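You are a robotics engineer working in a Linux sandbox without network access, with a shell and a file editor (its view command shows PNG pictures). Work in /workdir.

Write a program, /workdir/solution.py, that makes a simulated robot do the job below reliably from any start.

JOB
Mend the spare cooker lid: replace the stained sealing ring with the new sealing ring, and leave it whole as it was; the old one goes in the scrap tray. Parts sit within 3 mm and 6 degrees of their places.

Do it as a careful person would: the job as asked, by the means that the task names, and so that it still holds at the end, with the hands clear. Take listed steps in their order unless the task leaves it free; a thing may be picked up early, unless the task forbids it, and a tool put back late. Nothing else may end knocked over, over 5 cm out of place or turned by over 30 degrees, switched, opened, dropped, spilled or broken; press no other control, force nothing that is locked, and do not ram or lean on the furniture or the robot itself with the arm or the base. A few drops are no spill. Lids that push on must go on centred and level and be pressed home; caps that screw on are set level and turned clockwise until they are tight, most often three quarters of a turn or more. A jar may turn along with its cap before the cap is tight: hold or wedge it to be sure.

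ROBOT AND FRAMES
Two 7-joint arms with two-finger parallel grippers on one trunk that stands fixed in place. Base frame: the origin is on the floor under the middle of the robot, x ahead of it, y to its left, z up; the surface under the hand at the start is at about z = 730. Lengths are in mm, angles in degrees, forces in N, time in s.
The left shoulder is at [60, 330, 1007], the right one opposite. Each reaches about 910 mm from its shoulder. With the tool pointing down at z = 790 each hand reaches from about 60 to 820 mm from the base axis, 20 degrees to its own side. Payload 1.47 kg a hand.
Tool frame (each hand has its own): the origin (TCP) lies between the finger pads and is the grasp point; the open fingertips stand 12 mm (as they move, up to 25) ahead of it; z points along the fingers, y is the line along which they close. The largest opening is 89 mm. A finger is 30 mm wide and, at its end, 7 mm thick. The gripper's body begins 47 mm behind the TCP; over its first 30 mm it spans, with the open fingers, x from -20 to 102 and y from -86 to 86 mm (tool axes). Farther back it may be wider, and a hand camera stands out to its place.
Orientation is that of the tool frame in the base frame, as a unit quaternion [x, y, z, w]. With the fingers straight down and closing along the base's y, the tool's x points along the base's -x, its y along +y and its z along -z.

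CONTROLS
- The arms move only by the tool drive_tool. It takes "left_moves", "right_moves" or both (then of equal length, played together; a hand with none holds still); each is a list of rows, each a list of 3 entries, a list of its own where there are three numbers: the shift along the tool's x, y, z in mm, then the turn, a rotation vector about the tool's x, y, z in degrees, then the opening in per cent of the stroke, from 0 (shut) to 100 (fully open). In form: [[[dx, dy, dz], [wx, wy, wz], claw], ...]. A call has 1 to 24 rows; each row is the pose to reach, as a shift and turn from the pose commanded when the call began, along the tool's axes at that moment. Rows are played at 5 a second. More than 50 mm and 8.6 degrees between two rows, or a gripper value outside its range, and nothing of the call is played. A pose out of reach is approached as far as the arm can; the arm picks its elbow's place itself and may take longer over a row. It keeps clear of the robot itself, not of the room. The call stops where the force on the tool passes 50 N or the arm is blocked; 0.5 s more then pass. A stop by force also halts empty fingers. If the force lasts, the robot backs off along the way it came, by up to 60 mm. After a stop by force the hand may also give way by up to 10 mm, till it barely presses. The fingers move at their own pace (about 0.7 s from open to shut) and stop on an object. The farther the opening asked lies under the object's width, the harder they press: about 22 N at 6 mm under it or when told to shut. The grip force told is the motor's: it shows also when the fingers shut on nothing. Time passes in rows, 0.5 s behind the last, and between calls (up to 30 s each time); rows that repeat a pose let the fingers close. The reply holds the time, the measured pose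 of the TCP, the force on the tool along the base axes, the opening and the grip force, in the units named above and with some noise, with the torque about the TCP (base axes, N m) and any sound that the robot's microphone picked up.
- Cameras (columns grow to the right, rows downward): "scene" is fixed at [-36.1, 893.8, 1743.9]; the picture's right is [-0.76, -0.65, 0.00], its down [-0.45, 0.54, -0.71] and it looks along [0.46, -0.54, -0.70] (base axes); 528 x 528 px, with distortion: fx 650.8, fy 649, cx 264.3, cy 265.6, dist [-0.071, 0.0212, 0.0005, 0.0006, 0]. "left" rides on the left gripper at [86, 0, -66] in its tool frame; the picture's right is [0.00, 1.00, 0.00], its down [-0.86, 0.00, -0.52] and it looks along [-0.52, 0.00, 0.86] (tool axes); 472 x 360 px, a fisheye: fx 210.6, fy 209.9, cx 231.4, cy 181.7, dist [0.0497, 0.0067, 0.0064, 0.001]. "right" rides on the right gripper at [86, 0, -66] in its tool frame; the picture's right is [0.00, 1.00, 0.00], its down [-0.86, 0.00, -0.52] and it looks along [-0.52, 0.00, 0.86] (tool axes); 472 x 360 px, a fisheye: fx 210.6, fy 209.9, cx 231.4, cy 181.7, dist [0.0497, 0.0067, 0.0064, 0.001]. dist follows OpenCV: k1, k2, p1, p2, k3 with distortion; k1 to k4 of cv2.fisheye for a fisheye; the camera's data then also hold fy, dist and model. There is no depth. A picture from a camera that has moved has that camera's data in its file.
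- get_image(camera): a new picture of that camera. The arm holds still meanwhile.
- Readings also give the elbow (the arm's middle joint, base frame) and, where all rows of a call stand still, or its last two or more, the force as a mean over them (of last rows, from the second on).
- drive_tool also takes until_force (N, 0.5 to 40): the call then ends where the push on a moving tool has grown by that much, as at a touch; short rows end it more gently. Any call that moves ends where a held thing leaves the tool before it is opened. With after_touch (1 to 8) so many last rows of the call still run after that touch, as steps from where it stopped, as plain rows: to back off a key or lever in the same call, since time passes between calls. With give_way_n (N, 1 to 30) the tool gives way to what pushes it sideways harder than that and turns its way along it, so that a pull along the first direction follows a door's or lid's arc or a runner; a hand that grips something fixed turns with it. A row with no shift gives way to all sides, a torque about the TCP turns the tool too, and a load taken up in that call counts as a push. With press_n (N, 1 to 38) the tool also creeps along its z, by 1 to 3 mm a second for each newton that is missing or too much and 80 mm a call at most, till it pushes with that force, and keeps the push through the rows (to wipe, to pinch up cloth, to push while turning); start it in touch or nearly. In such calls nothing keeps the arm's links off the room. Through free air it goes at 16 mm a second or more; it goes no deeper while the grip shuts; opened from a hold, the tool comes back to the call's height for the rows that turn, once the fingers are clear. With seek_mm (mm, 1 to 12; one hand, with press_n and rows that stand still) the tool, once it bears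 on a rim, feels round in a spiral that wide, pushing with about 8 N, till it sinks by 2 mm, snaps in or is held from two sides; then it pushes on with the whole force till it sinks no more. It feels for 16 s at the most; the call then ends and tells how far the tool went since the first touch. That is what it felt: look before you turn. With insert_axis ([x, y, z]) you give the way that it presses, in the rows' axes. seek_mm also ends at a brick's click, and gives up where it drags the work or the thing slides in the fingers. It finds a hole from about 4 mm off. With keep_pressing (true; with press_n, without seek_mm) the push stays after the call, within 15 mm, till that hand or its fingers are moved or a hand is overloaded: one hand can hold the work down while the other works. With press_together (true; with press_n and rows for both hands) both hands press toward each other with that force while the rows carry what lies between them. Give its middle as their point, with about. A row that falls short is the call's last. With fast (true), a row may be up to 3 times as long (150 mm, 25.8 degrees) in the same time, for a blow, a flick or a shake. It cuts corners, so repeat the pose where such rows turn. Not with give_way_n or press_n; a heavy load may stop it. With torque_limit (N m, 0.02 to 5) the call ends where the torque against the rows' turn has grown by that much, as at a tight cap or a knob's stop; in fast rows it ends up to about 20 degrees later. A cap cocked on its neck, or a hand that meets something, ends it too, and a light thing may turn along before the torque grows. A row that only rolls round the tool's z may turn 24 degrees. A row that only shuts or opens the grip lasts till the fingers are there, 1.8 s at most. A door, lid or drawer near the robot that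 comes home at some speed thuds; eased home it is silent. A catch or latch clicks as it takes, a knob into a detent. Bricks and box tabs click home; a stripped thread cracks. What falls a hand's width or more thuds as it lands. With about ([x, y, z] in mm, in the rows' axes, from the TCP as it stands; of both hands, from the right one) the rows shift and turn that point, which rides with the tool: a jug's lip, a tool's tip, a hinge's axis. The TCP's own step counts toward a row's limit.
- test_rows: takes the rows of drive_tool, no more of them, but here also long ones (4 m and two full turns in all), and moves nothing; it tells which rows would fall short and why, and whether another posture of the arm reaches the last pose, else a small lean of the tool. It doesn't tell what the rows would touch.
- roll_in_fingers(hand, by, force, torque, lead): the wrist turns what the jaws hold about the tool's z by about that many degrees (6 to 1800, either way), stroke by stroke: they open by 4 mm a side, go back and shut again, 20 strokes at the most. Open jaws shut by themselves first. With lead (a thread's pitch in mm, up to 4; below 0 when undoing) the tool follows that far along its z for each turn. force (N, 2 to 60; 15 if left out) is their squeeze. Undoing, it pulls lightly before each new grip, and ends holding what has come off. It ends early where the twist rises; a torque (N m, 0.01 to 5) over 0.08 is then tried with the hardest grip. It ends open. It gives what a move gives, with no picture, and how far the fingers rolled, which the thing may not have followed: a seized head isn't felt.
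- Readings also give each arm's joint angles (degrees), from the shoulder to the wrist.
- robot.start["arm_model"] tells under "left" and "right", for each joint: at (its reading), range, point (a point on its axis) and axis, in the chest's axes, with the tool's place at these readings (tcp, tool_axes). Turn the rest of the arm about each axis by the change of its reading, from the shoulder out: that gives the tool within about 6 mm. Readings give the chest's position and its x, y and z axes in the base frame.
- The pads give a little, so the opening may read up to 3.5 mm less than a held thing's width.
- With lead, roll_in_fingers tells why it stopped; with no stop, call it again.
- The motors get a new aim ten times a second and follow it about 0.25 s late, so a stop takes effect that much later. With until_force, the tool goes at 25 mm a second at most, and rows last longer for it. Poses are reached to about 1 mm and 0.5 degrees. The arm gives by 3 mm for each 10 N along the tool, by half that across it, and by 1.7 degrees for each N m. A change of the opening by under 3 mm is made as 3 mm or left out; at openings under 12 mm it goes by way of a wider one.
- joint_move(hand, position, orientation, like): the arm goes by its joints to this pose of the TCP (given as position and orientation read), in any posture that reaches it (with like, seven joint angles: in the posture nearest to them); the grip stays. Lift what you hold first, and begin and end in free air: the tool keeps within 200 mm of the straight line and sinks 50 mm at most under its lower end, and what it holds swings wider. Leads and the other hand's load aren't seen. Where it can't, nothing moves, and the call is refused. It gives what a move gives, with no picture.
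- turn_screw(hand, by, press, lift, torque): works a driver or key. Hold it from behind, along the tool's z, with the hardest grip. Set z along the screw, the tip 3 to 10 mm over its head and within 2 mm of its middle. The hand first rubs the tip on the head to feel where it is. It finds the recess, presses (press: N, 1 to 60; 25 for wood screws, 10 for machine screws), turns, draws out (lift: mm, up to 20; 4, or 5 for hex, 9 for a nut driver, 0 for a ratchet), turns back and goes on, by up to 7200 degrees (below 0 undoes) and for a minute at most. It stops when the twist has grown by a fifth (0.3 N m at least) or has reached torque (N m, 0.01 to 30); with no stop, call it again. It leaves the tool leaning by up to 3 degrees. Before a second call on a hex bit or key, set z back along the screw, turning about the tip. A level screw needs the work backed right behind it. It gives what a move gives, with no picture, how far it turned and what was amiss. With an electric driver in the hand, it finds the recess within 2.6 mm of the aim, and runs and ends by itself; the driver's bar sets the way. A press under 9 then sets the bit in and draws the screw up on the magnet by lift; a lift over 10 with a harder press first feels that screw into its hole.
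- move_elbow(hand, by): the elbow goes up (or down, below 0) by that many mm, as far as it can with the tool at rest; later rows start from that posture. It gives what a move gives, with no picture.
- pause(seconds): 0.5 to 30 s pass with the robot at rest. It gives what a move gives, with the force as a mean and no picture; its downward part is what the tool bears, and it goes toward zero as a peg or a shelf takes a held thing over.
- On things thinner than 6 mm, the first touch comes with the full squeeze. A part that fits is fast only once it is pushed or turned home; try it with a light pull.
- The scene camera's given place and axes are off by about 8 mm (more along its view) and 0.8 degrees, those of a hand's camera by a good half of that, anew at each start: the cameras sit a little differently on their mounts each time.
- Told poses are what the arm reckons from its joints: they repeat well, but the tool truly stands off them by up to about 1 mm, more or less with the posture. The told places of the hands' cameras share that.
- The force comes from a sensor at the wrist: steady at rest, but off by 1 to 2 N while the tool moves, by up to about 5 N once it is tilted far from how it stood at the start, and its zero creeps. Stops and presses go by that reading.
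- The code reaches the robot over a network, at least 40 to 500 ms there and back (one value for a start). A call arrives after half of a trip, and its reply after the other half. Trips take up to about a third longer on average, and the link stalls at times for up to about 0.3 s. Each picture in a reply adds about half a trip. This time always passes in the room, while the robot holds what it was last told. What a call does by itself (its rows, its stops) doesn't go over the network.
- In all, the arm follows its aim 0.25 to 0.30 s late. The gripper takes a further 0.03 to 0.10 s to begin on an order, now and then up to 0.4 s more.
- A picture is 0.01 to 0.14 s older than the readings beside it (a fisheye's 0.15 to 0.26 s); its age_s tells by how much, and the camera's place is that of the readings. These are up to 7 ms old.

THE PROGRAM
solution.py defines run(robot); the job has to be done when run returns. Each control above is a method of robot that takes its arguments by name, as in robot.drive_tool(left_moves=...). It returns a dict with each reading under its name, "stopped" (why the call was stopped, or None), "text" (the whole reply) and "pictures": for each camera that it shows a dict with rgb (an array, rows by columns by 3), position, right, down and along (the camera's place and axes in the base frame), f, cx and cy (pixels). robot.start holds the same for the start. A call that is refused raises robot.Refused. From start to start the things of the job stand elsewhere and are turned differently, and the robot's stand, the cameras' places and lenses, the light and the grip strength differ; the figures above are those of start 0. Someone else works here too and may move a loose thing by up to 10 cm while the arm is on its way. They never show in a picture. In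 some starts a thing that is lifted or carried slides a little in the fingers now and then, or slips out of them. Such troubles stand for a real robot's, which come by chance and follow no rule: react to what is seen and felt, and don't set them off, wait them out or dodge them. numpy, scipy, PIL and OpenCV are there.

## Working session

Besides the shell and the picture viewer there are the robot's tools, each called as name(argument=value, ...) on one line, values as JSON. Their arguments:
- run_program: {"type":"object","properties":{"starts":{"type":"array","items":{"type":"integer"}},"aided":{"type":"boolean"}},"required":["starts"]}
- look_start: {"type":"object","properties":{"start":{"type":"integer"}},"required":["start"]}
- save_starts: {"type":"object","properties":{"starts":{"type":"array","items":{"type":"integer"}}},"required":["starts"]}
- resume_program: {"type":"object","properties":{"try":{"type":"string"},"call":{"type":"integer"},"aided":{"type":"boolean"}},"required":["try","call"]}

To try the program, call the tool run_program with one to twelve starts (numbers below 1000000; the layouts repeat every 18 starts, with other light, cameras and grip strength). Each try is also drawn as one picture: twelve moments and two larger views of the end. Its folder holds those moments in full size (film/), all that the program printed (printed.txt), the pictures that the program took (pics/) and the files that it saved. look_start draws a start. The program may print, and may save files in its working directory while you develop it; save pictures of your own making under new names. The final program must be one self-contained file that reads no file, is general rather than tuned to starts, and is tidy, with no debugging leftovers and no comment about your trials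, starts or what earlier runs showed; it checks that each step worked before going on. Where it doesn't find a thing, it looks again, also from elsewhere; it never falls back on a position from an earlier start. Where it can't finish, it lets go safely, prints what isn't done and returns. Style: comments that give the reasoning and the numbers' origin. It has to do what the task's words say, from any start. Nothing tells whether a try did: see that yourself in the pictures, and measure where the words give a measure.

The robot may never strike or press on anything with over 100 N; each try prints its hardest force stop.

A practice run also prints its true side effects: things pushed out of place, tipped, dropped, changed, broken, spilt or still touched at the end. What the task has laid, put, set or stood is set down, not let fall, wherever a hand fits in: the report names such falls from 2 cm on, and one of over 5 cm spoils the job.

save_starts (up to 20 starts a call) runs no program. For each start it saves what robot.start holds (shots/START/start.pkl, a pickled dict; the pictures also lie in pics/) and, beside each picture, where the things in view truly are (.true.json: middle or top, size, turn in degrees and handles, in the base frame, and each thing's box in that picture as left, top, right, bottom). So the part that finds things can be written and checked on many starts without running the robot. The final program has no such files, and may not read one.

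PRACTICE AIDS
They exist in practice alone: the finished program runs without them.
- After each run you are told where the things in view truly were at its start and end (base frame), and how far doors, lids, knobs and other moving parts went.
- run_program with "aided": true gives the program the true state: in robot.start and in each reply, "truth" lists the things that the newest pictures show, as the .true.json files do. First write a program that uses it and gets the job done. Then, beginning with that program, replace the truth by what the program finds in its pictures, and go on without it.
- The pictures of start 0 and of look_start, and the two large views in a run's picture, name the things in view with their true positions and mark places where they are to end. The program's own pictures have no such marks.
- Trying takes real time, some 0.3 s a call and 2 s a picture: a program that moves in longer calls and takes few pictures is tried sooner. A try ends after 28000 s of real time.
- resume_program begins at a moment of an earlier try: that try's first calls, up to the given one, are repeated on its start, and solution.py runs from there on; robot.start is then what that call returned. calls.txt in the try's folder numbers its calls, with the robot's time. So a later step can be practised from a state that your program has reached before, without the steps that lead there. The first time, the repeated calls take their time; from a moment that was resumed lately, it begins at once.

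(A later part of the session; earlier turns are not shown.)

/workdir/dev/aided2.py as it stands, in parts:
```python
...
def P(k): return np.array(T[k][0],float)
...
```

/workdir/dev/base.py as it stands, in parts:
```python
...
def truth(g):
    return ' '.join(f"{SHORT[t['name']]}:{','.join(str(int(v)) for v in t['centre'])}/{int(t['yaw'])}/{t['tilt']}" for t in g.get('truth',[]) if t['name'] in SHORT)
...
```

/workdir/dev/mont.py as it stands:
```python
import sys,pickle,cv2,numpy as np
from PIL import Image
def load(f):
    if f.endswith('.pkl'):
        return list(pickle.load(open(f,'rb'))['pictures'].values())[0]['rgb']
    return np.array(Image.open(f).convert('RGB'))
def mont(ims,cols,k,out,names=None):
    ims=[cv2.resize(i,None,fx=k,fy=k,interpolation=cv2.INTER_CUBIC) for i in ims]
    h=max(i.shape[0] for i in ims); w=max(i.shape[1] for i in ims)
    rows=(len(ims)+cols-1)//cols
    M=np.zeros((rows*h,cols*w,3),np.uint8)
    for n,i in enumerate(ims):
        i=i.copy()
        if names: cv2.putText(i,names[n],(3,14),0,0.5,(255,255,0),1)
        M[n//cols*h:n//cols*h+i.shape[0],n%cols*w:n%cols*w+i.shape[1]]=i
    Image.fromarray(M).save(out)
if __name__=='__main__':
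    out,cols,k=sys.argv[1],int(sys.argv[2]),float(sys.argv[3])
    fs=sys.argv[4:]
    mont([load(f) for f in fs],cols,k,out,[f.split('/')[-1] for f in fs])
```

```bash
mkdir -p /workdir/src; cd /workdir; cat > src/a_vision.py <<'E'
import math

import cv2
import numpy as np
from scipy.spatial.transform import Rotation

UP = np.array([0.0, 0.0, 1.0])


def unit(v):
    return v / (np.linalg.norm(v, axis=-1, keepdims=True) + 1e-12)


def turn(vector):
    """Rotation matrix of a rotation vector in degrees."""
    return cv2.Rodrigues(np.radians(np.asarray(vector, float)))[0]


def pose(position, axes=np.eye(3)):
    T = np.eye(4)
    T[:3, :3], T[:3, 3] = axes, position
    return T


def apply(T, points):
    return np.asarray(points, float) @ T[:3, :3].T + T[:3, 3]


def inv(T):
    return np.linalg.inv(T)


def nudged(T, step):
    """T shifted by step[:3] (mm) and turned about its own origin by step[3:] (degrees), in the base axes."""
    return pose(T[:3, 3] + step[:3], turn(step[3:6]) @ T[:3, :3])


def circle(count):
    a = (np.arange(count) + 0.5) * 2 * np.pi / count
    return np.stack([np.cos(a), np.sin(a), 0 * a], -1)


def fingertip(opening):
    """How far the fingertips stand ahead of the TCP; the linkage swings them forward as they shut."""
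    return float(np.interp(opening, [0, 20, 40, 60, 89], [24.8, 25.8, 24.5, 21.5, 12.8]))


def box(xs, ys, zs):
    return np.array([[x, y, z] for x in xs for y in ys for z in zs], float)


HUES = {'table': (0.0, 0.0, 0.11), 'metal': (-0.17, -0.31, 0.15), 'orange': (0.47, 0.40, 0.28),
        'red': (0.68, -0.22, 0.25), 'blue': (-0.50, -0.48, 0.27)}


class View:
    def __init__(self, picture, mount, tool, opening):
        self.lens = picture
        left, _, right = np.linalg.svd(np.array([picture['right'], picture['down'], picture['along']], float).T)
        self.told = pose(picture['position'], left @ right)
        self.tool, self.opening = tool, opening
        self.remount(mount)
        rgb = picture['rgb'].astype(np.float32)
        self.root = np.sqrt(cv2.GaussianBlur(rgb, (0, 0), 0.6) + 8)
        soft = np.log(cv2.GaussianBlur(rgb, (0, 0), 0.8) + 3)
        self.light = np.exp(soft.mean(-1))
        self.clear = self.past_fingers()
        hue = np.stack([soft[..., 0] - soft[..., 1], soft[..., 1] - soft[..., 2]], -1)
        seen = hue[(self.clear > 0) & (self.light > 40) & (rgb.max(-1) < 245)]
        wood = np.array([0.15, 0.29], np.float32)
        for width in (0.14, 0.1, 0.07, 0.07):
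            near = seen[np.linalg.norm(seen - wood, axis=1) < width]
            if len(near) > 500:
                wood = np.median(near, 0)
        self.hue = hue - wood
        self.maps = {}

    def remount(self, mount):
        self.camera = self.told @ pose(mount[:3], turn(mount[3:]))
        self.eye = self.camera[:3, 3]

    def bend(self, angle):
        k, a2 = self.lens['dist'], angle * angle
        return angle * (1 + a2 * (k[0] + a2 * (k[1] + a2 * (k[2] + a2 * k[3]))))

    def project(self, points):
        q = (points - self.eye) @ self.camera[:3, :3]
        r = np.hypot(q[..., 0], q[..., 1]) + 1e-9
        scale = self.bend(np.arctan2(r, q[..., 2])) / r
        return q[..., :2] * scale[..., None] * [self.lens['f'], self.lens['fy']] + [self.lens['cx'], self.lens['cy']]

    def rays(self, pixels):
        q = (pixels - np.array([self.lens['cx'], self.lens['cy']])) / [self.lens['f'], self.lens['fy']]
        r = np.linalg.norm(q, axis=-1, keepdims=True) + 1e-9
        angles = np.linspace(0, 1.5, 300)
        angle = np.interp(r, self.bend(angles), angles)
        return np.concatenate([q / r * np.sin(angle), np.cos(angle)], -1) @ self.camera[:3, :3].T

    def on_level(self, pixels, z):
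        d = self.rays(pixels)
        return self.eye + d * (z - self.eye[2]) / np.minimum(d[..., 2:], -0.05)

    def blot(self, mask, points):
        hull = cv2.convexHull(np.clip(self.project(points), -2000, 2000).astype(np.int32))
        cv2.fillConvexPoly(mask, hull, 0)

    def past_fingers(self):
        mask = np.zeros(self.light.shape, np.float32)
        cv2.circle(mask, (int(self.lens['cx']), int(self.lens['cy'])), int(1.17 * self.lens['f']), 1, -1)
        mask[:3], mask[-48:], mask[:, :3], mask[:, -3:] = 0, 0, 0, 0
        half, tip = self.opening / 2, fingertip(self.opening)
        for side in (-1, 1):
            pad = np.vstack([box((-16, 16), (half - 0.5, half + 8), [tip + 1.5]),
                             box((-16, 16), (half - 0.5, half + 13), [tip - 40])])
            link = np.vstack([box((-18, 18), (half + 2, half + 24), [tip - 36]),
                              box((-18, 22), (half + 2, half / 2 + 66), [-52])])
            for part in (pad, link):
                self.blot(mask, apply(self.tool, part * [1, side, 1]))
        return mask

    def like(self, colour):
        if colour not in self.maps:
            if colour in HUES:
                *centre, width = HUES[colour]
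                value = np.clip(2 - 1.5 * np.linalg.norm(self.hue - np.float32(centre), axis=-1) / width, 0, 1)
            elif colour == 'black':
                value = self.like('metal') * np.clip((0.9 - self.light / self.table_light()) / 0.2, 0, 1)
            else:
                value = np.ones_like(self.light)
            self.maps[colour] = value.astype(np.float32)
        return self.maps[colour]

    def table_light(self):
        weight = self.like('table') * self.clear
        size = self.light.shape[::-1]
        top, bottom = (cv2.GaussianBlur(cv2.resize(m, None, fx=0.125, fy=0.125, interpolation=cv2.INTER_AREA), (0, 0), 5)
                       for m in (weight * self.light, weight))
        return cv2.resize((top + 0.01 * top.sum() / (bottom.sum() + 1e-6)) / (bottom + 0.01), size)

    @staticmethod
    def sample(image, pixels):
        flat = pixels.reshape(-1, 2).astype(np.float32)
        padded = np.resize(flat, (max(1, -(-len(flat) // 512)), 512, 2))
        values = cv2.remap(image, padded, None, cv2.INTER_LINEAR).reshape(-1, *image.shape[2:])
        return values[:len(flat)].reshape(pixels.shape[:-1] + image.shape[2:])

    def match(self, T, outline, reach):
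        points, along, outward, cue = outline
        here, ahead, beside = self.project(apply(T, [points, points + 0.1 * along, points + 0.1 * outward]))
        normal = unit((ahead - here)[:, ::-1] * [1, -1])
        normal *= np.sign(((beside - here) * normal).sum(1))[:, None]
        usable = self.sample(self.clear, here[:, None] + normal[:, None] * [[-1.5], [1.5]]).min(1) > 0.99
        points, here, normal = points[usable], here[usable], normal[usable]
        steps = np.arange(-reach - 2, reach + 2.1, 0.5)
        line = here[:, None] + steps[:, None] * normal[:, None]
        colour = self.sample(self.root, line)
        if cue == 'groove':
            grey = colour.sum(-1)
            strength = np.minimum(grey[:, :-6], grey[:, 6:]) / 4 + (grey[:, :-6] + grey[:, 6:]) / 8 - grey[:, 3:-3] / 2
            fit = np.ones_like(strength)
        else:
            strength = np.linalg.norm(colour[:, 4:-2] - colour[:, 2:-4], axis=-1)
            alike = self.sample(self.like(cue), line)
            fit = (0.15 + 0.85 * alike[:, :-6]) * (1 - 0.7 * alike[:, 6:] * (cue != 'any'))
        mid = strength[:, 1:-1]
        peak = (mid >= strength[:, :-2]) & (mid > strength[:, 2:]) & (mid > 0.22)
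        offsets = steps[4:-4]
        merit = peak * np.minimum(mid, 2) * fit[:, 1:-1] / (1 + (offsets / reach) ** 2)
        merit = merit * (self.sample(self.clear, line[:, 4:-4]) > 0.99)
        rows, best = np.arange(len(points)), merit.argmax(1)
        a, b, c = (strength[rows, best + i] for i in range(3))
        offset = offsets[best] + np.clip(0.25 * (c - a) / (2 * b - a - c + 1e-6), -0.25, 0.25)
        weight = np.minimum(merit[rows, best] / 0.4, 1)
        return points, normal, here + normal * offset[:, None], weight


def turned(eye, profile, count, cue, centre=(0, 0), corners=None, sides=0):
    profile, centre = np.array(profile, float), np.array([*centre, 0.0])
    radial = circle(count)
    around = np.cross(UP, radial)
    faces = unit((np.roll(profile, -1, 0) - profile)[:, ::-1] * [1, -1])
    found = []
    for i in corners or range(len(profile)):
        r, z = profile[i]
        if r > 0:
            points = centre + r * radial + z * UP
            a, b = (n[0] * radial + n[1] * UP for n in (faces[i - 1], faces[i]))
            edge = ((eye - points) * a).sum(1) * ((eye - points) * b).sum(1) < 0
            found.append((points[edge], around[edge], (a + b)[edge]))
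    r, off = profile[:, 0].max(), eye - centre
    if sides and math.hypot(*off[:2]) > 1.5 * r:
        heights = profile[profile[:, 0] == r, 1]
        for sign in (-1, 1):
            a = math.atan2(off[1], off[0]) + sign * math.acos(r / math.hypot(*off[:2]))
            out = np.tile([math.cos(a), math.sin(a), 0], (sides, 1))
            z = np.linspace(heights.min(), heights.max(), sides + 2)[1:-1, None]
            found.append((centre + r * out + z * UP, np.tile(UP, (sides, 1)), out))
    return (*map(np.vstack, zip(*found)), cue)


def hoop(r, z, count, cue, centre=(0, 0)):
    radial = circle(count)
    return r * radial + [*centre, z], np.cross(UP, radial), radial, cue


def fit(views, shape, T, spread, reaches=(6, 3, 1.5, 1.5), mount=None):
    """Pull the outline of shape onto the edges in the views. Returns pose and share of outline found."""
    spread = np.array(list(spread) + ([] if mount is None else [4, 4, 4, 0.6, 0.6, 0.6]), float)
    free = np.flatnonzero(spread)
    x = np.zeros(len(spread))
    if mount is not None:
        x[6:] = mount

    def misses(x):
        if mount is not None:
            for view in views:
                view.remount(x[6:])
        moved = nudged(T, x)
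        return np.concatenate([((view.project(apply(moved, p)) - goal) * n).sum(1)
                               for view, (p, n, goal, _) in zip(views, found)])

    for reach in reaches:
        now = nudged(T, x)
        found = [[np.concatenate(column) for column in
                  zip(*(view.match(now, o, reach) for o in shape(apply(inv(now), view.eye))))] for view in views]
        trust = np.concatenate([f[3] for f in found])
        if len(trust) < 8:
            return T, 0.0
        miss = misses(x)
        slopes = np.stack([(misses(x + 0.01 * np.eye(len(x))[i]) - miss) / 0.01 for i in free], 1)
        step = np.zeros(len(free))
        for scale in (0.7, 0.45, 0.3, 0.3):
            weight = trust / (1 + ((miss + slopes @ step) / (scale * reach)) ** 2) ** 2
            step = -np.linalg.solve(slopes.T @ (slopes * weight[:, None]) + np.diag(spread[free] ** -2),
                                    slopes.T @ (weight * miss) + x[free] / spread[free] ** 2)
        x[free] += step
        miss = misses(x)
    if mount is not None:
        mount[:] = x[6:]
    fit.last = (found, miss, trust)
    return nudged(T, x), float(np.mean(trust * (np.abs(miss) < 0.8)))
E
cat > dev/ds.py <<'E'
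import sys,glob,pickle,os; sys.path[:0]=['src','dev']
import numpy as np, cv2
from mont import mont
np.set_printoptions(precision=2,suppress=True,linewidth=200)
exec(open('src/a_vision.py').read())
RUNS=sorted(glob.glob('runs/010_*'))
def raw(f): return pickle.load(open(f,'rb'))
def load(f,mounts=None):
    d=raw(f); m=np.zeros(6) if mounts is None else mounts[d['side']]
    v=View(list(d['pictures'].values())[0],m,pose(d['p'],d['R']),d['w']); v.truth=d['truth']; v.side=d['side']; v.f=f; return v
BOT={'lid':-20,'orange':8,'vent':9.7,'black':10,'plate':10,'new':8,'old':8,'tray':4}
def true(v,k):
    c,y,t=v.truth[k]; return pose(np.array(c)-[0,0,BOT[k]],turn([0,0,y+90]))
def draw(v,items,k=2,crop=None,mask=True):
    im=cv2.resize(v.lens['rgb'],None,fx=k,fy=k,interpolation=cv2.INTER_CUBIC)
    if mask:
        cs,_=cv2.findContours(cv2.resize(v.clear,None,fx=k,fy=k,interpolation=cv2.INTER_NEAREST).astype(np.uint8),cv2.RETR_LIST,cv2.CHAIN_APPROX_NONE); cv2.drawContours(im,cs,-1,(255,0,255),1)
    for shape,T in items:
        for o in shape(apply(inv(T),v.eye)):
            for u in v.project(apply(T,o[0])): 
                if np.abs(u).max()<1000: cv2.circle(im,tuple(int(x) for x in ((u+.5)*k-.5)*16),12,(0,255,0),-1,cv2.LINE_AA,4)
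    if crop is not None:
        u=(v.project(np.array(crop[0],float))*k).astype(int); h=int(crop[1]*k); im=cv2.copyMakeBorder(im,h,h,h,h,0); u=np.clip(u,0,[472*k-1,360*k-1]); im=im[u[1]:u[1]+2*h,u[0]:u[0]+2*h]
    return im
E
cat > dev/t1.py <<'E'
exec(open('dev/ds.py').read())
def lid(eye): return [hoop(94,0,120,'metal'),hoop(120,-12,120,'metal')]
M={}
for r in RUNS:
    M[r]={}
    for s in ('left','right'):
        vs=[load(f) for f in sorted(glob.glob(f'{r}/*cal{s[0]}?.pkl'))]; T=true(vs[0],'lid'); m=np.zeros(6)
        for v in vs:
            Tv,q=fit([v],lid,T,[10,10,8,1,1,0],(12,8,4,2,1.5)); 
        Tf,q=fit(vs,lid,T,[5,5,3,.3,.3,0],(12,12,8,8,4,3,1.5,1.5),m); M[r][s]=m
        f,miss,tr=fit.last
        print(r,s,m,Tf[:3,3]-T[:3,3],Tf[:2,2]*57.3,round(q,2),np.median(np.abs(miss[tr>.3])).round(2))
pickle.dump(M,open('dev/mounts.pkl','wb'))
r=RUNS[5]; fs=sorted(glob.glob(f'{r}/*call?.pkl'))[:2]+[glob.glob(f'{r}/*{n}.pkl')[0] for n in ('plate_pre','old_grip','orange_hover','vent_grip')]
vs=[load(f,M[r]) for f in fs]
mont([draw(v,[(lid,true(v,'lid'))],1.4) for v in vs],3,1,'v/a.png')
E
time python3 dev/t1.py
```

```text
runs/010_start1 left [ 2.22  0.65  1.97 -0.08  0.17  0.01] [-0.87 -0.27  1.67] [-0.13  0.02] 0.9 0.27
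runs/010_start1 right [-1.14 -0.72 -0.39  0.26 -0.39  0.09] [0.97 0.51 0.08] [-0.09 -0.09] 0.92 0.24
runs/010_start10 left [ 1.28 -1.62  0.17 -0.23 -0.58  0.15] [-0.35  0.98  0.42] [-0.02 -0.  ] 0.91 0.18
runs/010_start10 right [ 1.72 -2.95  3.66  0.07  0.2  -0.1 ] [ 0.85 -0.17  2.12] [-0.01 -0.17] 0.91 0.24
runs/010_start14 left [5.71 4.43 5.8  0.13 0.03 0.56] [-0.95  0.59  1.34] [ 0.09 -0.01] 0.82 0.3
runs/010_start14 right [-3.3   0.63  1.92  0.26 -0.34  0.12] [ 0.84 -1.04  0.54] [-0.06 -0.06] 0.9 0.23
runs/010_start15 left [-4.22 -0.75 -2.02  0.23 -0.02  0.23] [-0.04  0.37 -0.71] [-0.15 -0.04] 0.84 0.25
runs/010_start15 right [-0.88 -1.66  5.6  -0.16 -0.09 -0.61] [ 0.77 -1.03 -0.26] [0.01 0.18] 0.81 0.35
runs/010_start17 left [ 1.03 -2.04  5.    0.14 -0.54  0.  ] [ 0.34 -1.27  3.36] [ 0.03 -0.05] 0.9 0.29
runs/010_start17 right [ 2.   -0.57  1.63  0.26  0.07 -0.25] [-1.67  0.66 -0.15] [-0.04 -0.14] 0.91 0.23
runs/010_start19 left [ 0.7   4.61 -2.76 -0.33  0.16 -0.05] [ 0.12 -0.2   3.67] [ 0.07 -0.05] 0.92 0.21
runs/010_start19 right [ 0.44  2.53  1.59  0.2  -0.07 -0.27] [-0.8   0.91  0.11] [-0.13 -0.2 ] 0.93 0.17
runs/010_start2 left [ 5.69  0.38  3.78 -0.08 -0.35 -0.25] [ 0.66 -0.3   1.6 ] [-0.13  0.05] 0.83 0.26
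runs/010_start2 right [0.13 4.13 3.4  0.37 0.06 0.31] [ 0.01 -1.36  0.35] [-0.32 -0.15] 0.93 0.24
runs/010_start5 left [-1.19 -0.38  2.85  0.46  0.26  0.57] [-0.26 -0.9   1.29] [-0.07 -0.1 ] 0.91 0.18
runs/010_start5 right [-4.66  1.08 -3.71  0.34 -0.38 -0.01] [-1.45  0.84 -1.85] [-0.1  -0.15] 0.94 0.17
runs/010_start6 left [ 0.41 -1.69 -1.8  -0.01 -0.23 -0.01] [ 0.15 -0.09 -0.73] [-0.16  0.03] 0.96 0.24
runs/010_start6 right [-0.27 -7.68 -4.68  0.29  0.05 -0.73] [ 0.79 -0.16  0.03] [-0.17 -0.11] 0.95 0.17
runs/010_start7 left [ 5.4   1.05 -3.8   0.54  0.63  0.05] [ 0.12 -0.08 -1.97] [-0.   -0.05] 0.9 0.18
runs/010_start7 right [-2.68 -4.17 -6.19  0.41  0.08  0.07] [-0.7  -1.07 -1.76] [-0.13 -0.17] 0.91 0.22
runs/010_start8 left [-0.58 -2.83  5.02 -0.35  0.01  0.48] [-0.15 -0.08  3.21] [ 0.03 -0.2 ] 0.9 0.23
runs/010_start8 right [-3.34  2.24 -1.08  0.1   0.08 -0.39] [-0.32  1.83 -1.22] [-0.15 -0.22] 0.92 0.21
runs/010_start9 left [-1.68  0.76 -1.48  0.16 -0.28  0.58] [-0.67 -0.14 -0.76] [-0.19 -0.06] 0.89 0.2
runs/010_start9 right [-4.67 -1.55 -1.68 -0.04  0.13  0.13] [ 1.53  0.53 -0.11] [-0.19 -0.3 ] 0.94 0.2Traceback (most recent call last):
  File "/workdir/dev/t1.py", line 14, in <module>
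    r=RUNS[5]; fs=sorted(glob.glob(f'{r}/*call?.pkl'))[:2]+[glob.glob(f'{r}/*{n}.pkl')[0] for n in ('plate_pre','old_grip','orange_hover','vent_grip')]
                                                            ~~~~~~~~~~~~~~~~~~~~~~~~~~^^^
IndexError: list index out of range

real	0m6.811s
user	0m6.777s
sys	0m0.136s
```

View /workdir/v/a.png

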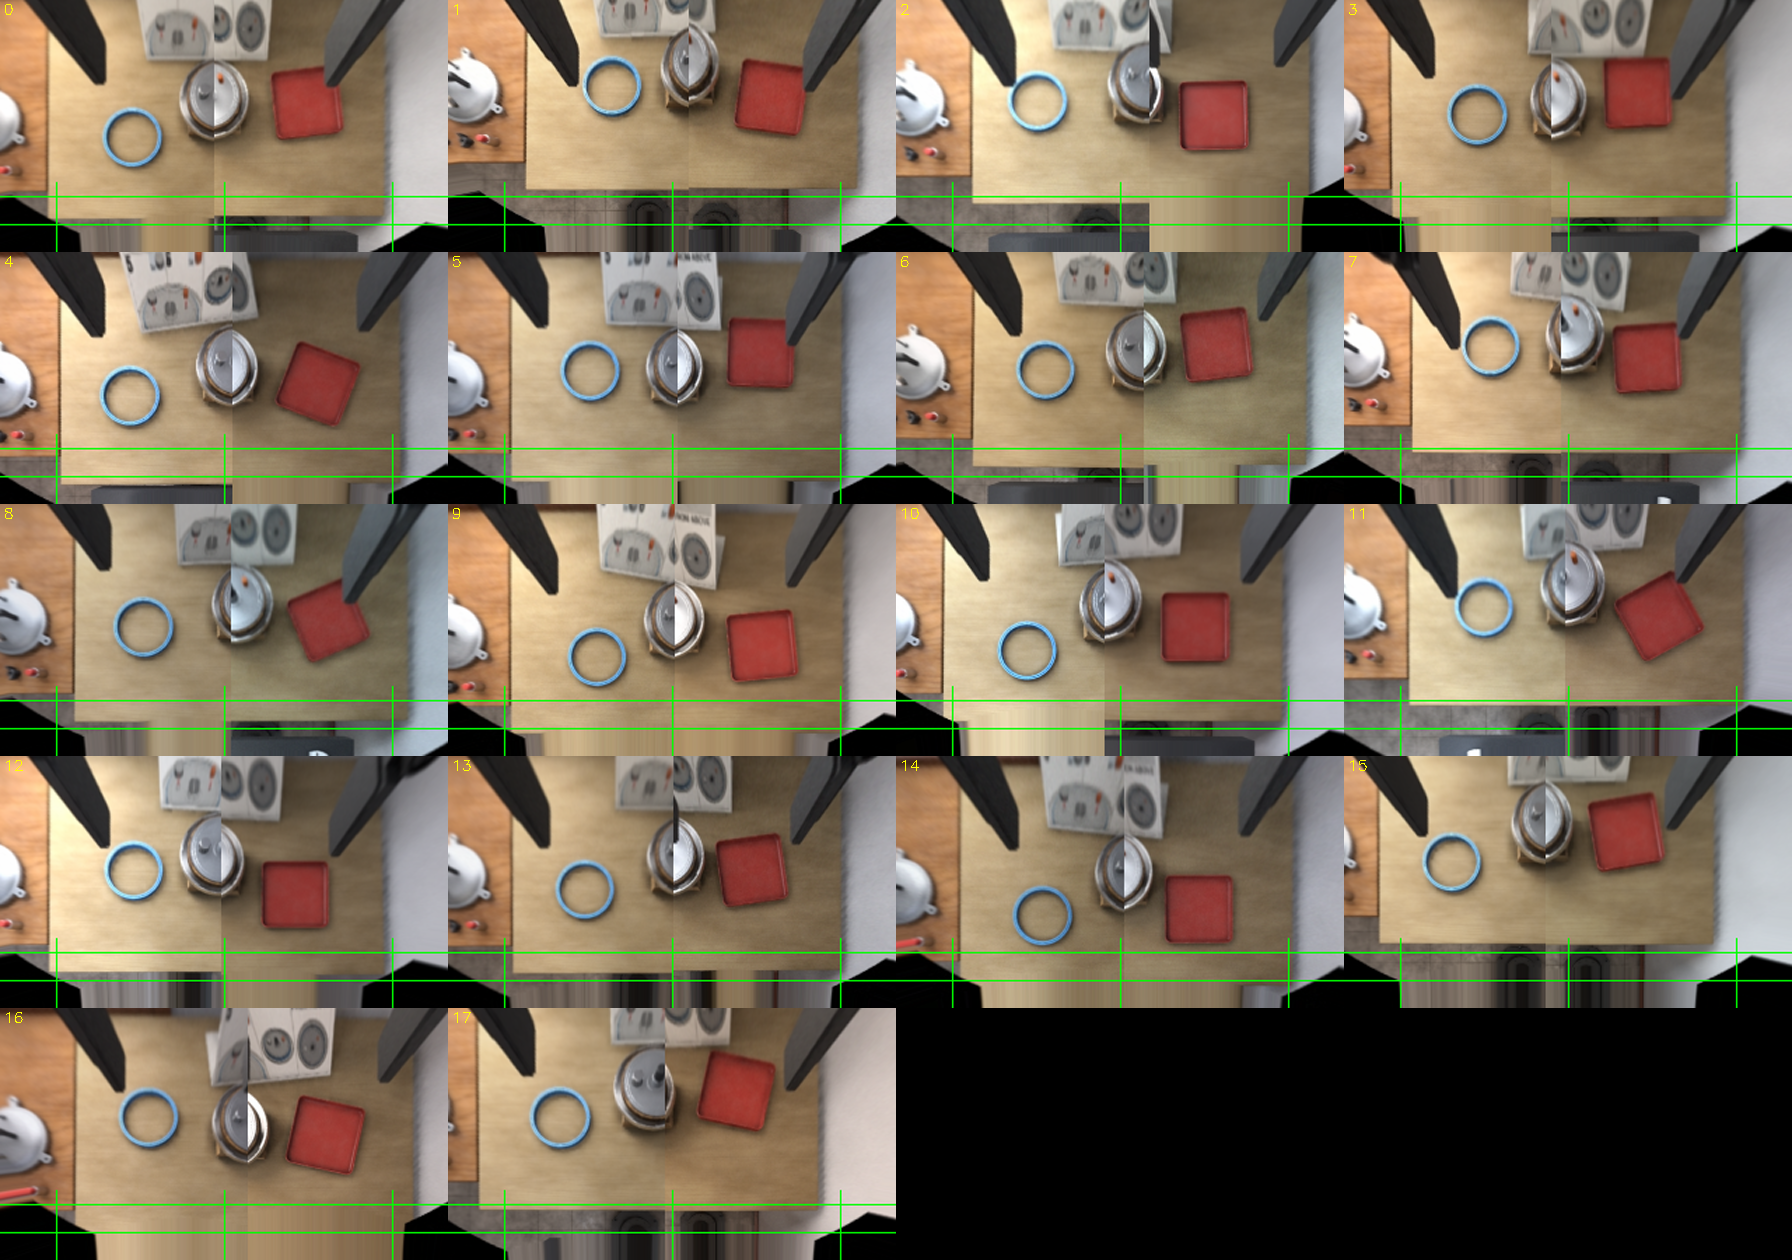

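```bash
cd /workdir; cat > dev/t1.py <<'E'
exec(open('dev/ds.py').read())
def lid(eye): return [hoop(94,0,120,'metal'),hoop(120,-12,120,'metal')]
M={}
for r in RUNS:
    M[r]={}
    for s in ('left','right'):
        vs=[load(f) for f in sorted(glob.glob(f'{r}/*cal{s[0]}?.pkl'))]; T=true(vs[0],'lid'); m=np.zeros(6)
        Tf,q=fit(vs,lid,T,[5,5,.2,.3,.3,0],(12,12,8,8,4,3,1.5,1.5),m); M[r][s]=m
pickle.dump(M,open('dev/mounts.pkl','wb'))
r=RUNS[2]; fs=sorted(glob.glob(f'{r}/*call?.pkl'))[:2]+[glob.glob(f'{r}/*{n}.pkl')[0] for n in ('plate_pre','old_grip','orange_hover','vent_grip')]
vs=[load(f,M[r]) for f in fs]
mont([draw(v,[(lid,true(v,'lid'))],1.4) for v in vs],3,1,'v/a.png')
E
time python3 dev/t1.py
```

```text
real	0m7.161s
user	0m7.145s
sys	0m0.164s
```

View /workdir/v/a.png

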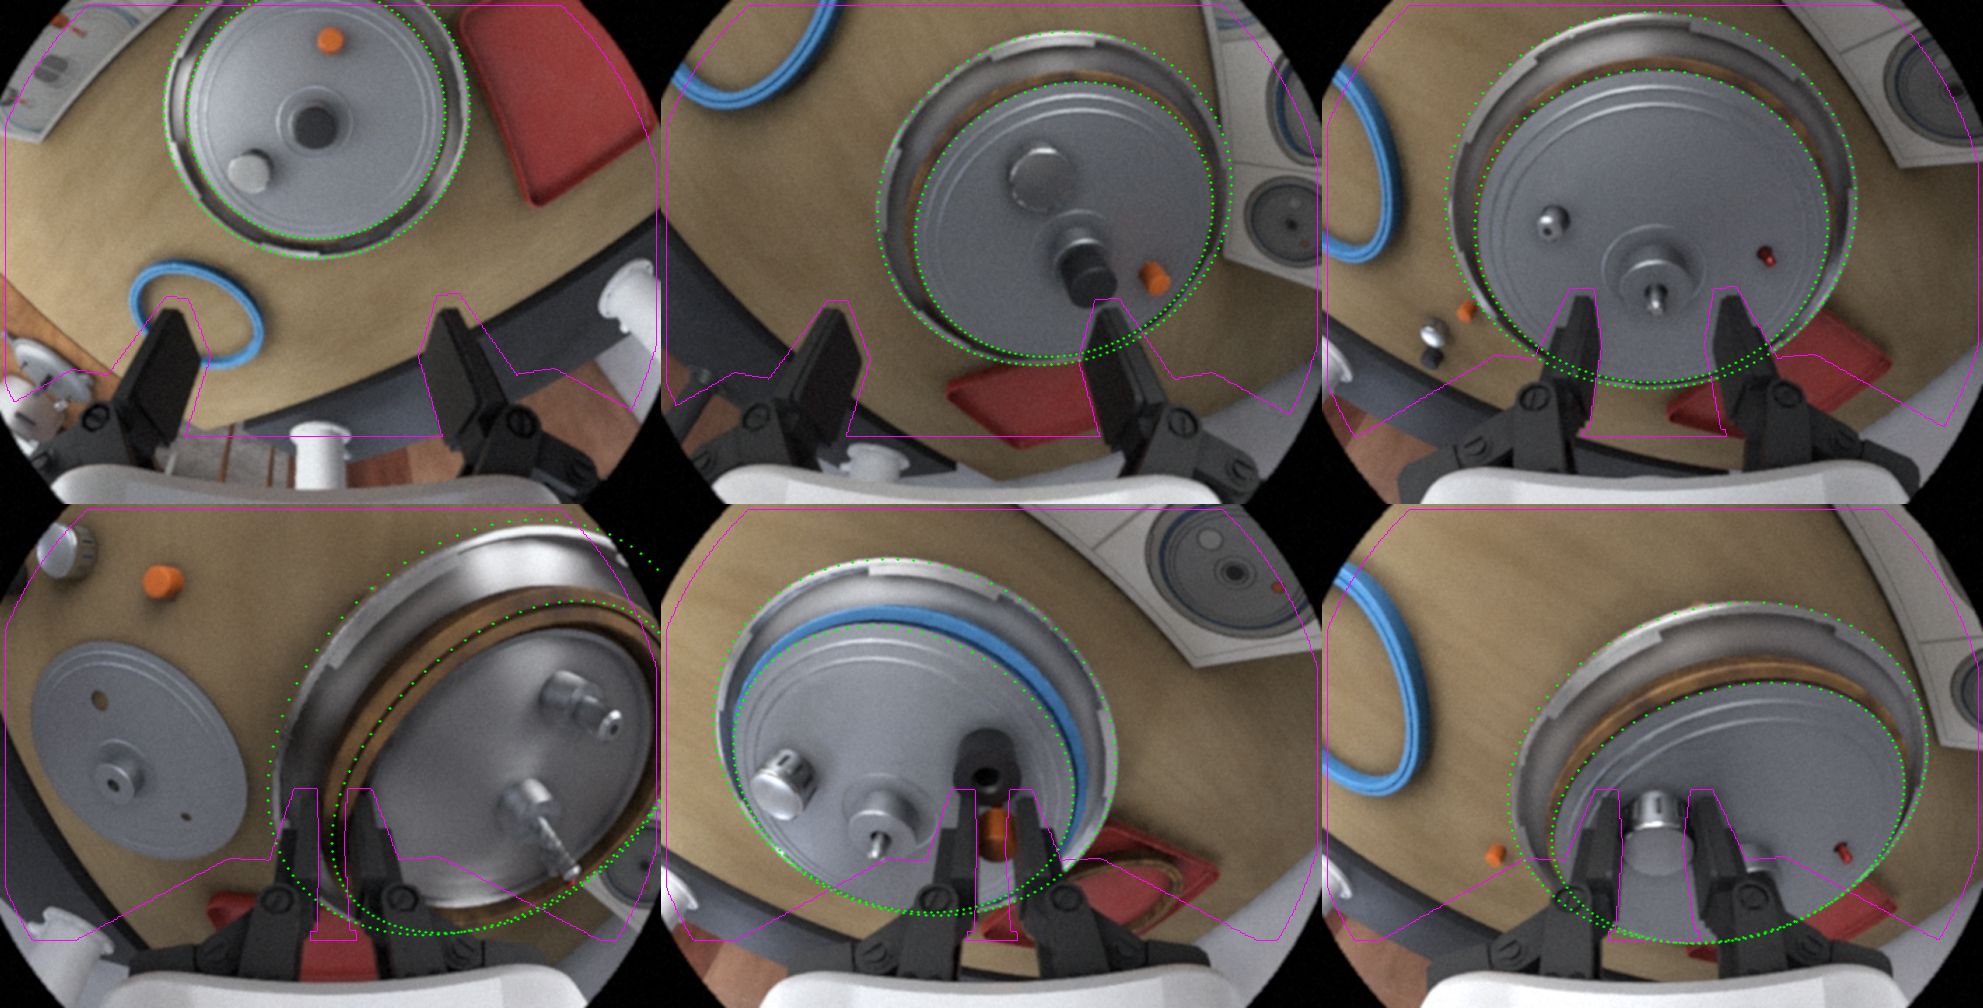

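```bash
cd /workdir; cat > dev/t2.py <<'E'
exec(open('dev/ds.py').read())
from scipy.optimize import least_squares
M=pickle.load(open('dev/mounts.pkl','rb'))
def lid(eye): return [hoop(94,0,120,'metal'),hoop(120,-12,120,'metal')]
for r in RUNS[::1]:
    for s in ('left','right')[:1]:
        vs=[load(f,M[r]) for f in sorted(glob.glob(f'{r}/*cal{s[0]}?.pkl'))]; T=true(vs[0],'lid'); m=M[r][s].copy()
        Tf,q=fit(vs,lid,T,[5,5,.2,.3,.3,0],(4,3,1.5,1.5),m); found=fit.last[0]; L0=dict(vs[0].lens)
        def res(x,pv=False):
            out=[]
            for i,(v,(p,n,g,w)) in enumerate(zip(vs,found)):
                v.remount(m+x[:6]); v.lens=dict(L0,f=L0['f']*(1+x[12]/100),fy=L0['fy']*(1+x[12]/100),cx=L0['cx']+x[13],cy=L0['cy']+x[14])
                rim=p[:,2]<-5; rr=np.hypot(p[:,0],p[:,1]); P=p.copy(); P[:,:2]*=(1+np.where(rim,x[15],x[16])/rr)[:,None]; P[:,2]+=rim*x[17]
                out.append(((v.project(apply(nudged(Tf,x[6:12]),P)+x[18+3*i:21+3*i])-g)*n).sum(1)*w)
            return np.concatenate(out)
        line=[r[5:],f"f={L0['f']}"]
        for name,sd in (('base',[9]*6+[9,9,.2,.3,.3,0]+[0]*18),('size',[9]*6+[9,9,.2,.3,.3,0]+[0,0,0,2,2,3]+[0]*12),('lens',[9]*6+[9,9,.2,.3,.3,0]+[3,4,4,2,2,3]+[0]*12),('views',[9]*6+[9,9,.2,.3,.3,0]+[0,0,0,2,2,3]+[1]*12)):
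            sd=np.array(sd,float); fr=np.flatnonzero(sd)
            def f(y):
                x=np.zeros(30); x[fr]=y; return np.r_[res(x),.3*y/sd[fr]]
            o=least_squares(f,np.zeros(len(fr)),loss='soft_l1',f_scale=.4); x=np.zeros(30); x[fr]=o.x
            line+=[name,round(float(np.median(np.abs(res(x)))),3)]+([x[15:18]] if name=='size' else [x[12:15]] if name=='lens' else [x[15:18],np.abs(x[18:]).max().round(2)] if name=='views' else [])
        print(*line)
E
time python3 dev/t2.py
```

```text
010_start1 f=210.6 base 0.283 size 0.272 [-0.8  -0.61  0.06] lens 0.191 [-1.47 -8.97  1.9 ] views 0.152 [-0.46 -0.3   0.04] 0.59
010_start10 f=210.6 base 0.177 size 0.184 [-0.36 -0.17  0.04] lens 0.173 [ 0.23 -4.21  5.1 ] views 0.167 [ 0.02  0.04 -0.18] 0.58
010_start14 f=210.6 base 0.262 size 0.259 [-0.38 -0.3   0.05] lens 0.202 [-1.12 -6.89  5.  ] views 0.191 [-0.07 -0.18 -0.2 ] 0.62
010_start15 f=210.6 base 0.263 size 0.242 [0.61 0.7  0.1 ] lens 0.192 [ 1.4  -4.98  7.2 ] views 0.16 [ 0.7   0.53 -0.32] 0.9
010_start17 f=210.6 base 0.274 size 0.265 [-0.5   0.03  0.61] lens 0.216 [ 0.68 -0.32 12.66] views 0.16 [ 0.39  0.36 -0.06] 1.03
010_start19 f=210.6 base 0.21 size 0.206 [-0.28  0.11  0.52] lens 0.167 [-0.41 -3.5  12.85] views 0.147 [ 0.25  0.24 -0.05] 0.49
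010_start2 f=210.6 base 0.265 size 0.276 [0.15 0.3  0.22] lens 0.221 [ 1.64 -2.75  7.61] views 0.183 [ 0.63  0.47 -0.19] 1.11
010_start5 f=210.6 base 0.184 size 0.192 [-0.7  -0.36  0.28] lens 0.156 [-0.66 -2.15  5.99] views 0.161 [-0.18 -0.1  -0.01] 0.42
010_start6 f=210.6 base 0.237 size 0.23 [-0.05  0.13  0.09] lens 0.214 [0.07 0.23 4.54] views 0.166 [ 0.15  0.1  -0.18] 0.4
010_start7 f=210.6 base 0.167 size 0.182 [-0.58 -0.36  0.11] lens 0.176 [0.14 1.01 4.93] views 0.17 [-0.02 -0.05 -0.19] 0.28
010_start8 f=210.6 base 0.222 size 0.218 [0.17 0.37 0.19] lens 0.171 [-0.32  3.2  11.14] views 0.153 [ 0.41  0.3  -0.2 ] 0.73
010_start9 f=210.6 base 0.178 size 0.197 [-0.35 -0.14  0.16] lens 0.172 [ 0.23 -4.    7.1 ] views 0.147 [ 0.2   0.07 -0.31] 0.61
real	0m6.730s
user	0m11.181s
sys	0m0.132s
```

```bash
cd /workdir; cat > dev/t3.py <<'E'
exec(open('dev/ds.py').read())
for s in (0,1,2,7,14):
    d=raw(f'shots/{s}/start.pkl')
    for c in ('left','right','scene'):
        p=d['pictures'][c]; print(s,c,p['f'],p['fy'],p['cx'],p['cy'],p['dist'].tolist())
from scipy.optimize import least_squares
M=pickle.load(open('dev/mounts.pkl','rb'))
def lid(eye): return [hoop(94,0,120,'metal'),hoop(120,-12,120,'metal')]
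for r in RUNS:
    s='left' if 'calr' in sorted(glob.glob(f'{r}/*cal*.pkl'))[0] else 'right'
    fs=sorted(glob.glob(f'{r}/*cal{s[0]}?.pkl'))+[sorted(glob.glob(f'{r}/*{a}_{b}.pkl'))[0] for a in ('orange','vent','black') for b in ('pre','grip','up')]
    vs=[load(f,M[r]) for f in fs]; T=true(vs[0],'lid'); m=M[r][s].copy()
    Tf,q=fit(vs,lid,T,[5,5,.2,.3,.3,0],(4,3,1.5,1.5),m); found=fit.last[0]; L0=dict(vs[0].lens); N=18+3*len(vs)
    def res(x):
        out=[]
        for i,(v,(p,n,g,w)) in enumerate(zip(vs,found)):
            v.remount(m+x[:6]); v.lens=dict(L0,f=L0['f']*(1+x[12]/100),fy=L0['fy']*(1+x[12]/100),cx=L0['cx']+x[13],cy=L0['cy']+x[14],dist=L0['dist']+[x[17]/100,0,0,0])
            rim=p[:,2]<-5; rr=np.hypot(p[:,0],p[:,1]); P=p.copy(); P[:,:2]*=(1+np.where(rim,x[15],x[16])/rr)[:,None]
            out.append(((v.project(apply(nudged(Tf,x[6:12]),P)+x[18+3*i:21+3*i])-g)*n).sum(1)*w)
        return np.concatenate(out)
    line=[r[5:],s,m-M[r][s]]
    for name,sd in (('base',[0]*6),('f',[3,0,0,0,0,0]),('lens',[3,4,4,0,0,3])):
        sd=np.array([9]*6+[9,9,.2,.3,.3,0]+sd+[.3]*(N-18),float); fr=np.flatnonzero(sd)
        def f(y):
            x=np.zeros(N); x[fr]=y; return np.r_[res(x),1*y/sd[fr]]
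        o=least_squares(f,np.zeros(len(fr)),loss='soft_l1',f_scale=.4); x=np.zeros(N); x[fr]=o.x
        line+=[name,round(o.cost),x[[12,13,14,17]] if name=='lens' else x[12].round(2),x[18:].std().round(2)]
    print(*line)
E
time python3 dev/t3.py
```

```text
0 left 210.6 209.9 231.4 181.7 [0.0497, 0.0067, 0.0064, 0.001]
0 right 210.6 209.9 231.4 181.7 [0.0497, 0.0067, 0.0064, 0.001]
0 scene 650.8 649.0 264.3 265.6 [-0.071, 0.0212, 0.0005, 0.0006, 0.0]
1 left 210.6 209.9 231.4 181.7 [0.0497, 0.0067, 0.0064, 0.001]
1 right 210.6 209.9 231.4 181.7 [0.0497, 0.0067, 0.0064, 0.001]
1 scene 494.1 492.7 264.3 265.6 [-0.071, 0.0212, 0.0005, 0.0006, 0.0]
2 left 210.6 209.9 231.4 181.7 [0.0497, 0.0067, 0.0064, 0.001]
2 right 210.6 209.9 231.4 181.7 [0.0497, 0.0067, 0.0064, 0.001]
2 scene 476.1 474.8 264.3 265.6 [-0.071, 0.0212, 0.0005, 0.0006, 0.0]
7 left 210.6 209.9 231.4 181.7 [0.0497, 0.0067, 0.0064, 0.001]
7 right 210.6 209.9 231.4 181.7 [0.0497, 0.0067, 0.0064, 0.001]
7 scene 516.6 515.2 264.3 265.6 [-0.071, 0.0212, 0.0005, 0.0006, 0.0]
14 left 210.6 209.9 231.4 181.7 [0.0497, 0.0067, 0.0064, 0.001]
14 right 210.6 209.9 231.4 181.7 [0.0497, 0.0067, 0.0064, 0.001]
14 scene 509.6 508.2 264.3 265.6 [-0.071, 0.0212, 0.0005, 0.0006, 0.0]
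010_start1 right [-1.97  0.21 -0.08  0.07  0.58 -0.64] base 106 0.0 0.32 f 104 0.55 0.29 lens 104 [ 0.54 -0.8  -0.8   0.08] 0.3
010_start10 left [-1.36 -0.11 -0.05 -0.02  0.34 -0.25] base 130 0.0 0.22 f 129 0.39 0.2 lens 126 [ 0.84 -4.62 -3.66 -0.03] 0.19
010_start14 right [-0.31  0.18 -0.03  0.03  0.08 -0.05] base 137 0.0 0.28 f 131 0.95 0.24 lens 131 [ 0.79 -0.82  0.4   0.1 ] 0.24
010_start15 left [-0.5   0.09 -0.17  0.04  0.15 -0.27] base 125 0.0 0.6 f 125 0.16 0.6 lens 124 [ 0.18 -2.05  0.28 -0.04] 0.59
010_start17 left [-1.68  0.63 -0.09  0.2   0.43 -0.43] base 128 0.0 0.44 f 126 0.61 0.38 lens 123 [ 1.28 -3.71 -3.49 -0.23] 0.38
010_start19 right [-0.5  -0.14 -0.02 -0.04  0.13 -0.11] base 93 0.0 0.18 f 92 0.34 0.19 lens 92 [ 0.26 -1.53 -0.25  0.11] 0.18
010_start2 right [ 0.14 -0.27 -0.23 -0.09 -0.01 -0.05] base 131 0.0 0.36 f 129 0.58 0.34 lens 129 [ 0.75 -1.85 -1.21 -0.01] 0.35
010_start5 right [-0.13  0.05  0.07  0.02  0.01  0.03] base 122 0.0 0.3 f 119 0.65 0.28 lens 119 [ 0.67 -0.38  0.63 -0.11] 0.28
010_start6 right [ 1.51 -0.01 -0.19 -0.02 -0.42  0.44] base 138 0.0 0.34 f 134 0.71 0.33 lens 133 [ 0.82 -1.15  1.7  -0.35] 0.31
010_start7 right [-0.83 -0.01 -0.17 -0.01  0.2  -0.07] base 130 0.0 0.3 f 128 0.59 0.3 lens 128 [ 0.44 -0.32  0.02  0.15] 0.29
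010_start8 right [ 0.56  0.52 -0.23  0.16 -0.25  0.69] base 139 0.0 0.47 f 137 0.68 0.47 lens 136 [ 0.39 -0.56  2.38 -0.05] 0.45
010_start9 right [ 0.27  0.08 -0.32  0.04 -0.08 -0.  ] base 134 0.0 0.28 f 130 0.76 0.24 lens 130 [ 0.75  0.28 -0.27  0.05] 0.24
real	0m34.312s
user	0m56.653s
sys	0m0.208s
```

```bash
cd /workdir; cat > dev/t4.py <<'E'
exec(open('dev/ds.py').read())
M=pickle.load(open('dev/mounts.pkl','rb'))
def cap(r,h,c,cue): return lambda eye:[turned(eye,[(0,0),(r,0),(r,h-c),(r-c,h),(0,h)],40,cue,sides=5)]
S={'orange':cap(8,16,1,'orange'),'black':cap(13,20,1,'black'),'vent':cap(15,19,1,'metal')}
out=[]
for r in (RUNS[6],RUNS[8]):
  for k in S:
    for n,i in (('pre',0),('pre',1),('grip',1),('hover',0)):
        f=sorted(glob.glob(f'{r}/*{k}_{n}.pkl'))[-1 if i else 0]; v=load(f,M[r]); T=true(v,k)
        Tf,q=fit([v],S[k],T,[3,3,0,0,0,0],(4,3,1.5,1.5)); print(f[5:],Tf[:3,3]-T[:3,3],round(q,2),end=' | ')
        out.append(draw(v,[(S[k],Tf)],4,(Tf[:3,3]+[0,0,9],38),False))
    print()
mont(out,6,1,'v/a.png')
E
time python3 dev/t4.py
```

```text
010_start2/027_orange_pre.pkl [-0.15 -1.31  0.  ] 0.82 | 010_start2/195_orange_pre.pkl [ 0.21 -1.15  0.  ] 0.9 | 010_start2/198_orange_grip.pkl [-0.24 -1.89  0.  ] 0.8 | 010_start2/204_orange_hover.pkl [ 0.85 -1.13  0.  ] 0.55 | 
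010_start2/061_black_pre.pkl [ 0.3  -0.94  0.  ] 0.55 | 010_start2/155_black_pre.pkl [ 0.24 -0.98  0.  ] 0.62 | 010_start2/158_black_grip.pkl [ 0.26 -1.44  0.  ] 0.72 | 010_start2/164_black_hover.pkl [ 0.53 -1.72  0.  ] 0.81 | 
010_start2/044_vent_pre.pkl [-0.01 -1.63  0.  ] 0.43 | 010_start2/173_vent_pre.pkl [ 0.46 -1.97  0.  ] 0.41 | 010_start2/176_vent_grip.pkl [ 0.39 -1.15  0.  ] 0.46 | 010_start2/182_vent_hover.pkl [ 0.33 -1.47  0.  ] 0.41 | 
010_start6/027_orange_pre.pkl [ 0.96 -0.28  0.  ] 0.76 | 010_start6/195_orange_pre.pkl [ 1.66 -0.89  0.  ] 0.68 | 010_start6/198_orange_grip.pkl [1.91 0.22 0.  ] 0.53 | 010_start6/204_orange_hover.pkl [ 1.78 -1.41  0.  ] 0.69 | 
010_start6/061_black_pre.pkl [ 1.48 -0.4   0.  ] 0.61 | 010_start6/155_black_pre.pkl [ 1.06 -0.37  0.  ] 0.64 | 010_start6/158_black_grip.pkl [ 2.03 -0.84  0.  ] 0.83 | 010_start6/164_black_hover.pkl [ 1.86 -0.68  0.  ] 0.66 | 
010_start6/044_vent_pre.pkl [ 1.15 -0.54  0.  ] 0.45 | 010_start6/173_vent_pre.pkl [ 2.   -0.81  0.  ] 0.4 | 010_start6/176_vent_grip.pkl [ 1.79 -0.22  0.  ] 0.49 | 010_start6/182_vent_hover.pkl [ 1.5  -0.33  0.  ] 0.53 | 
real	0m3.447s
user	0m3.339s
sys	0m0.382s
```

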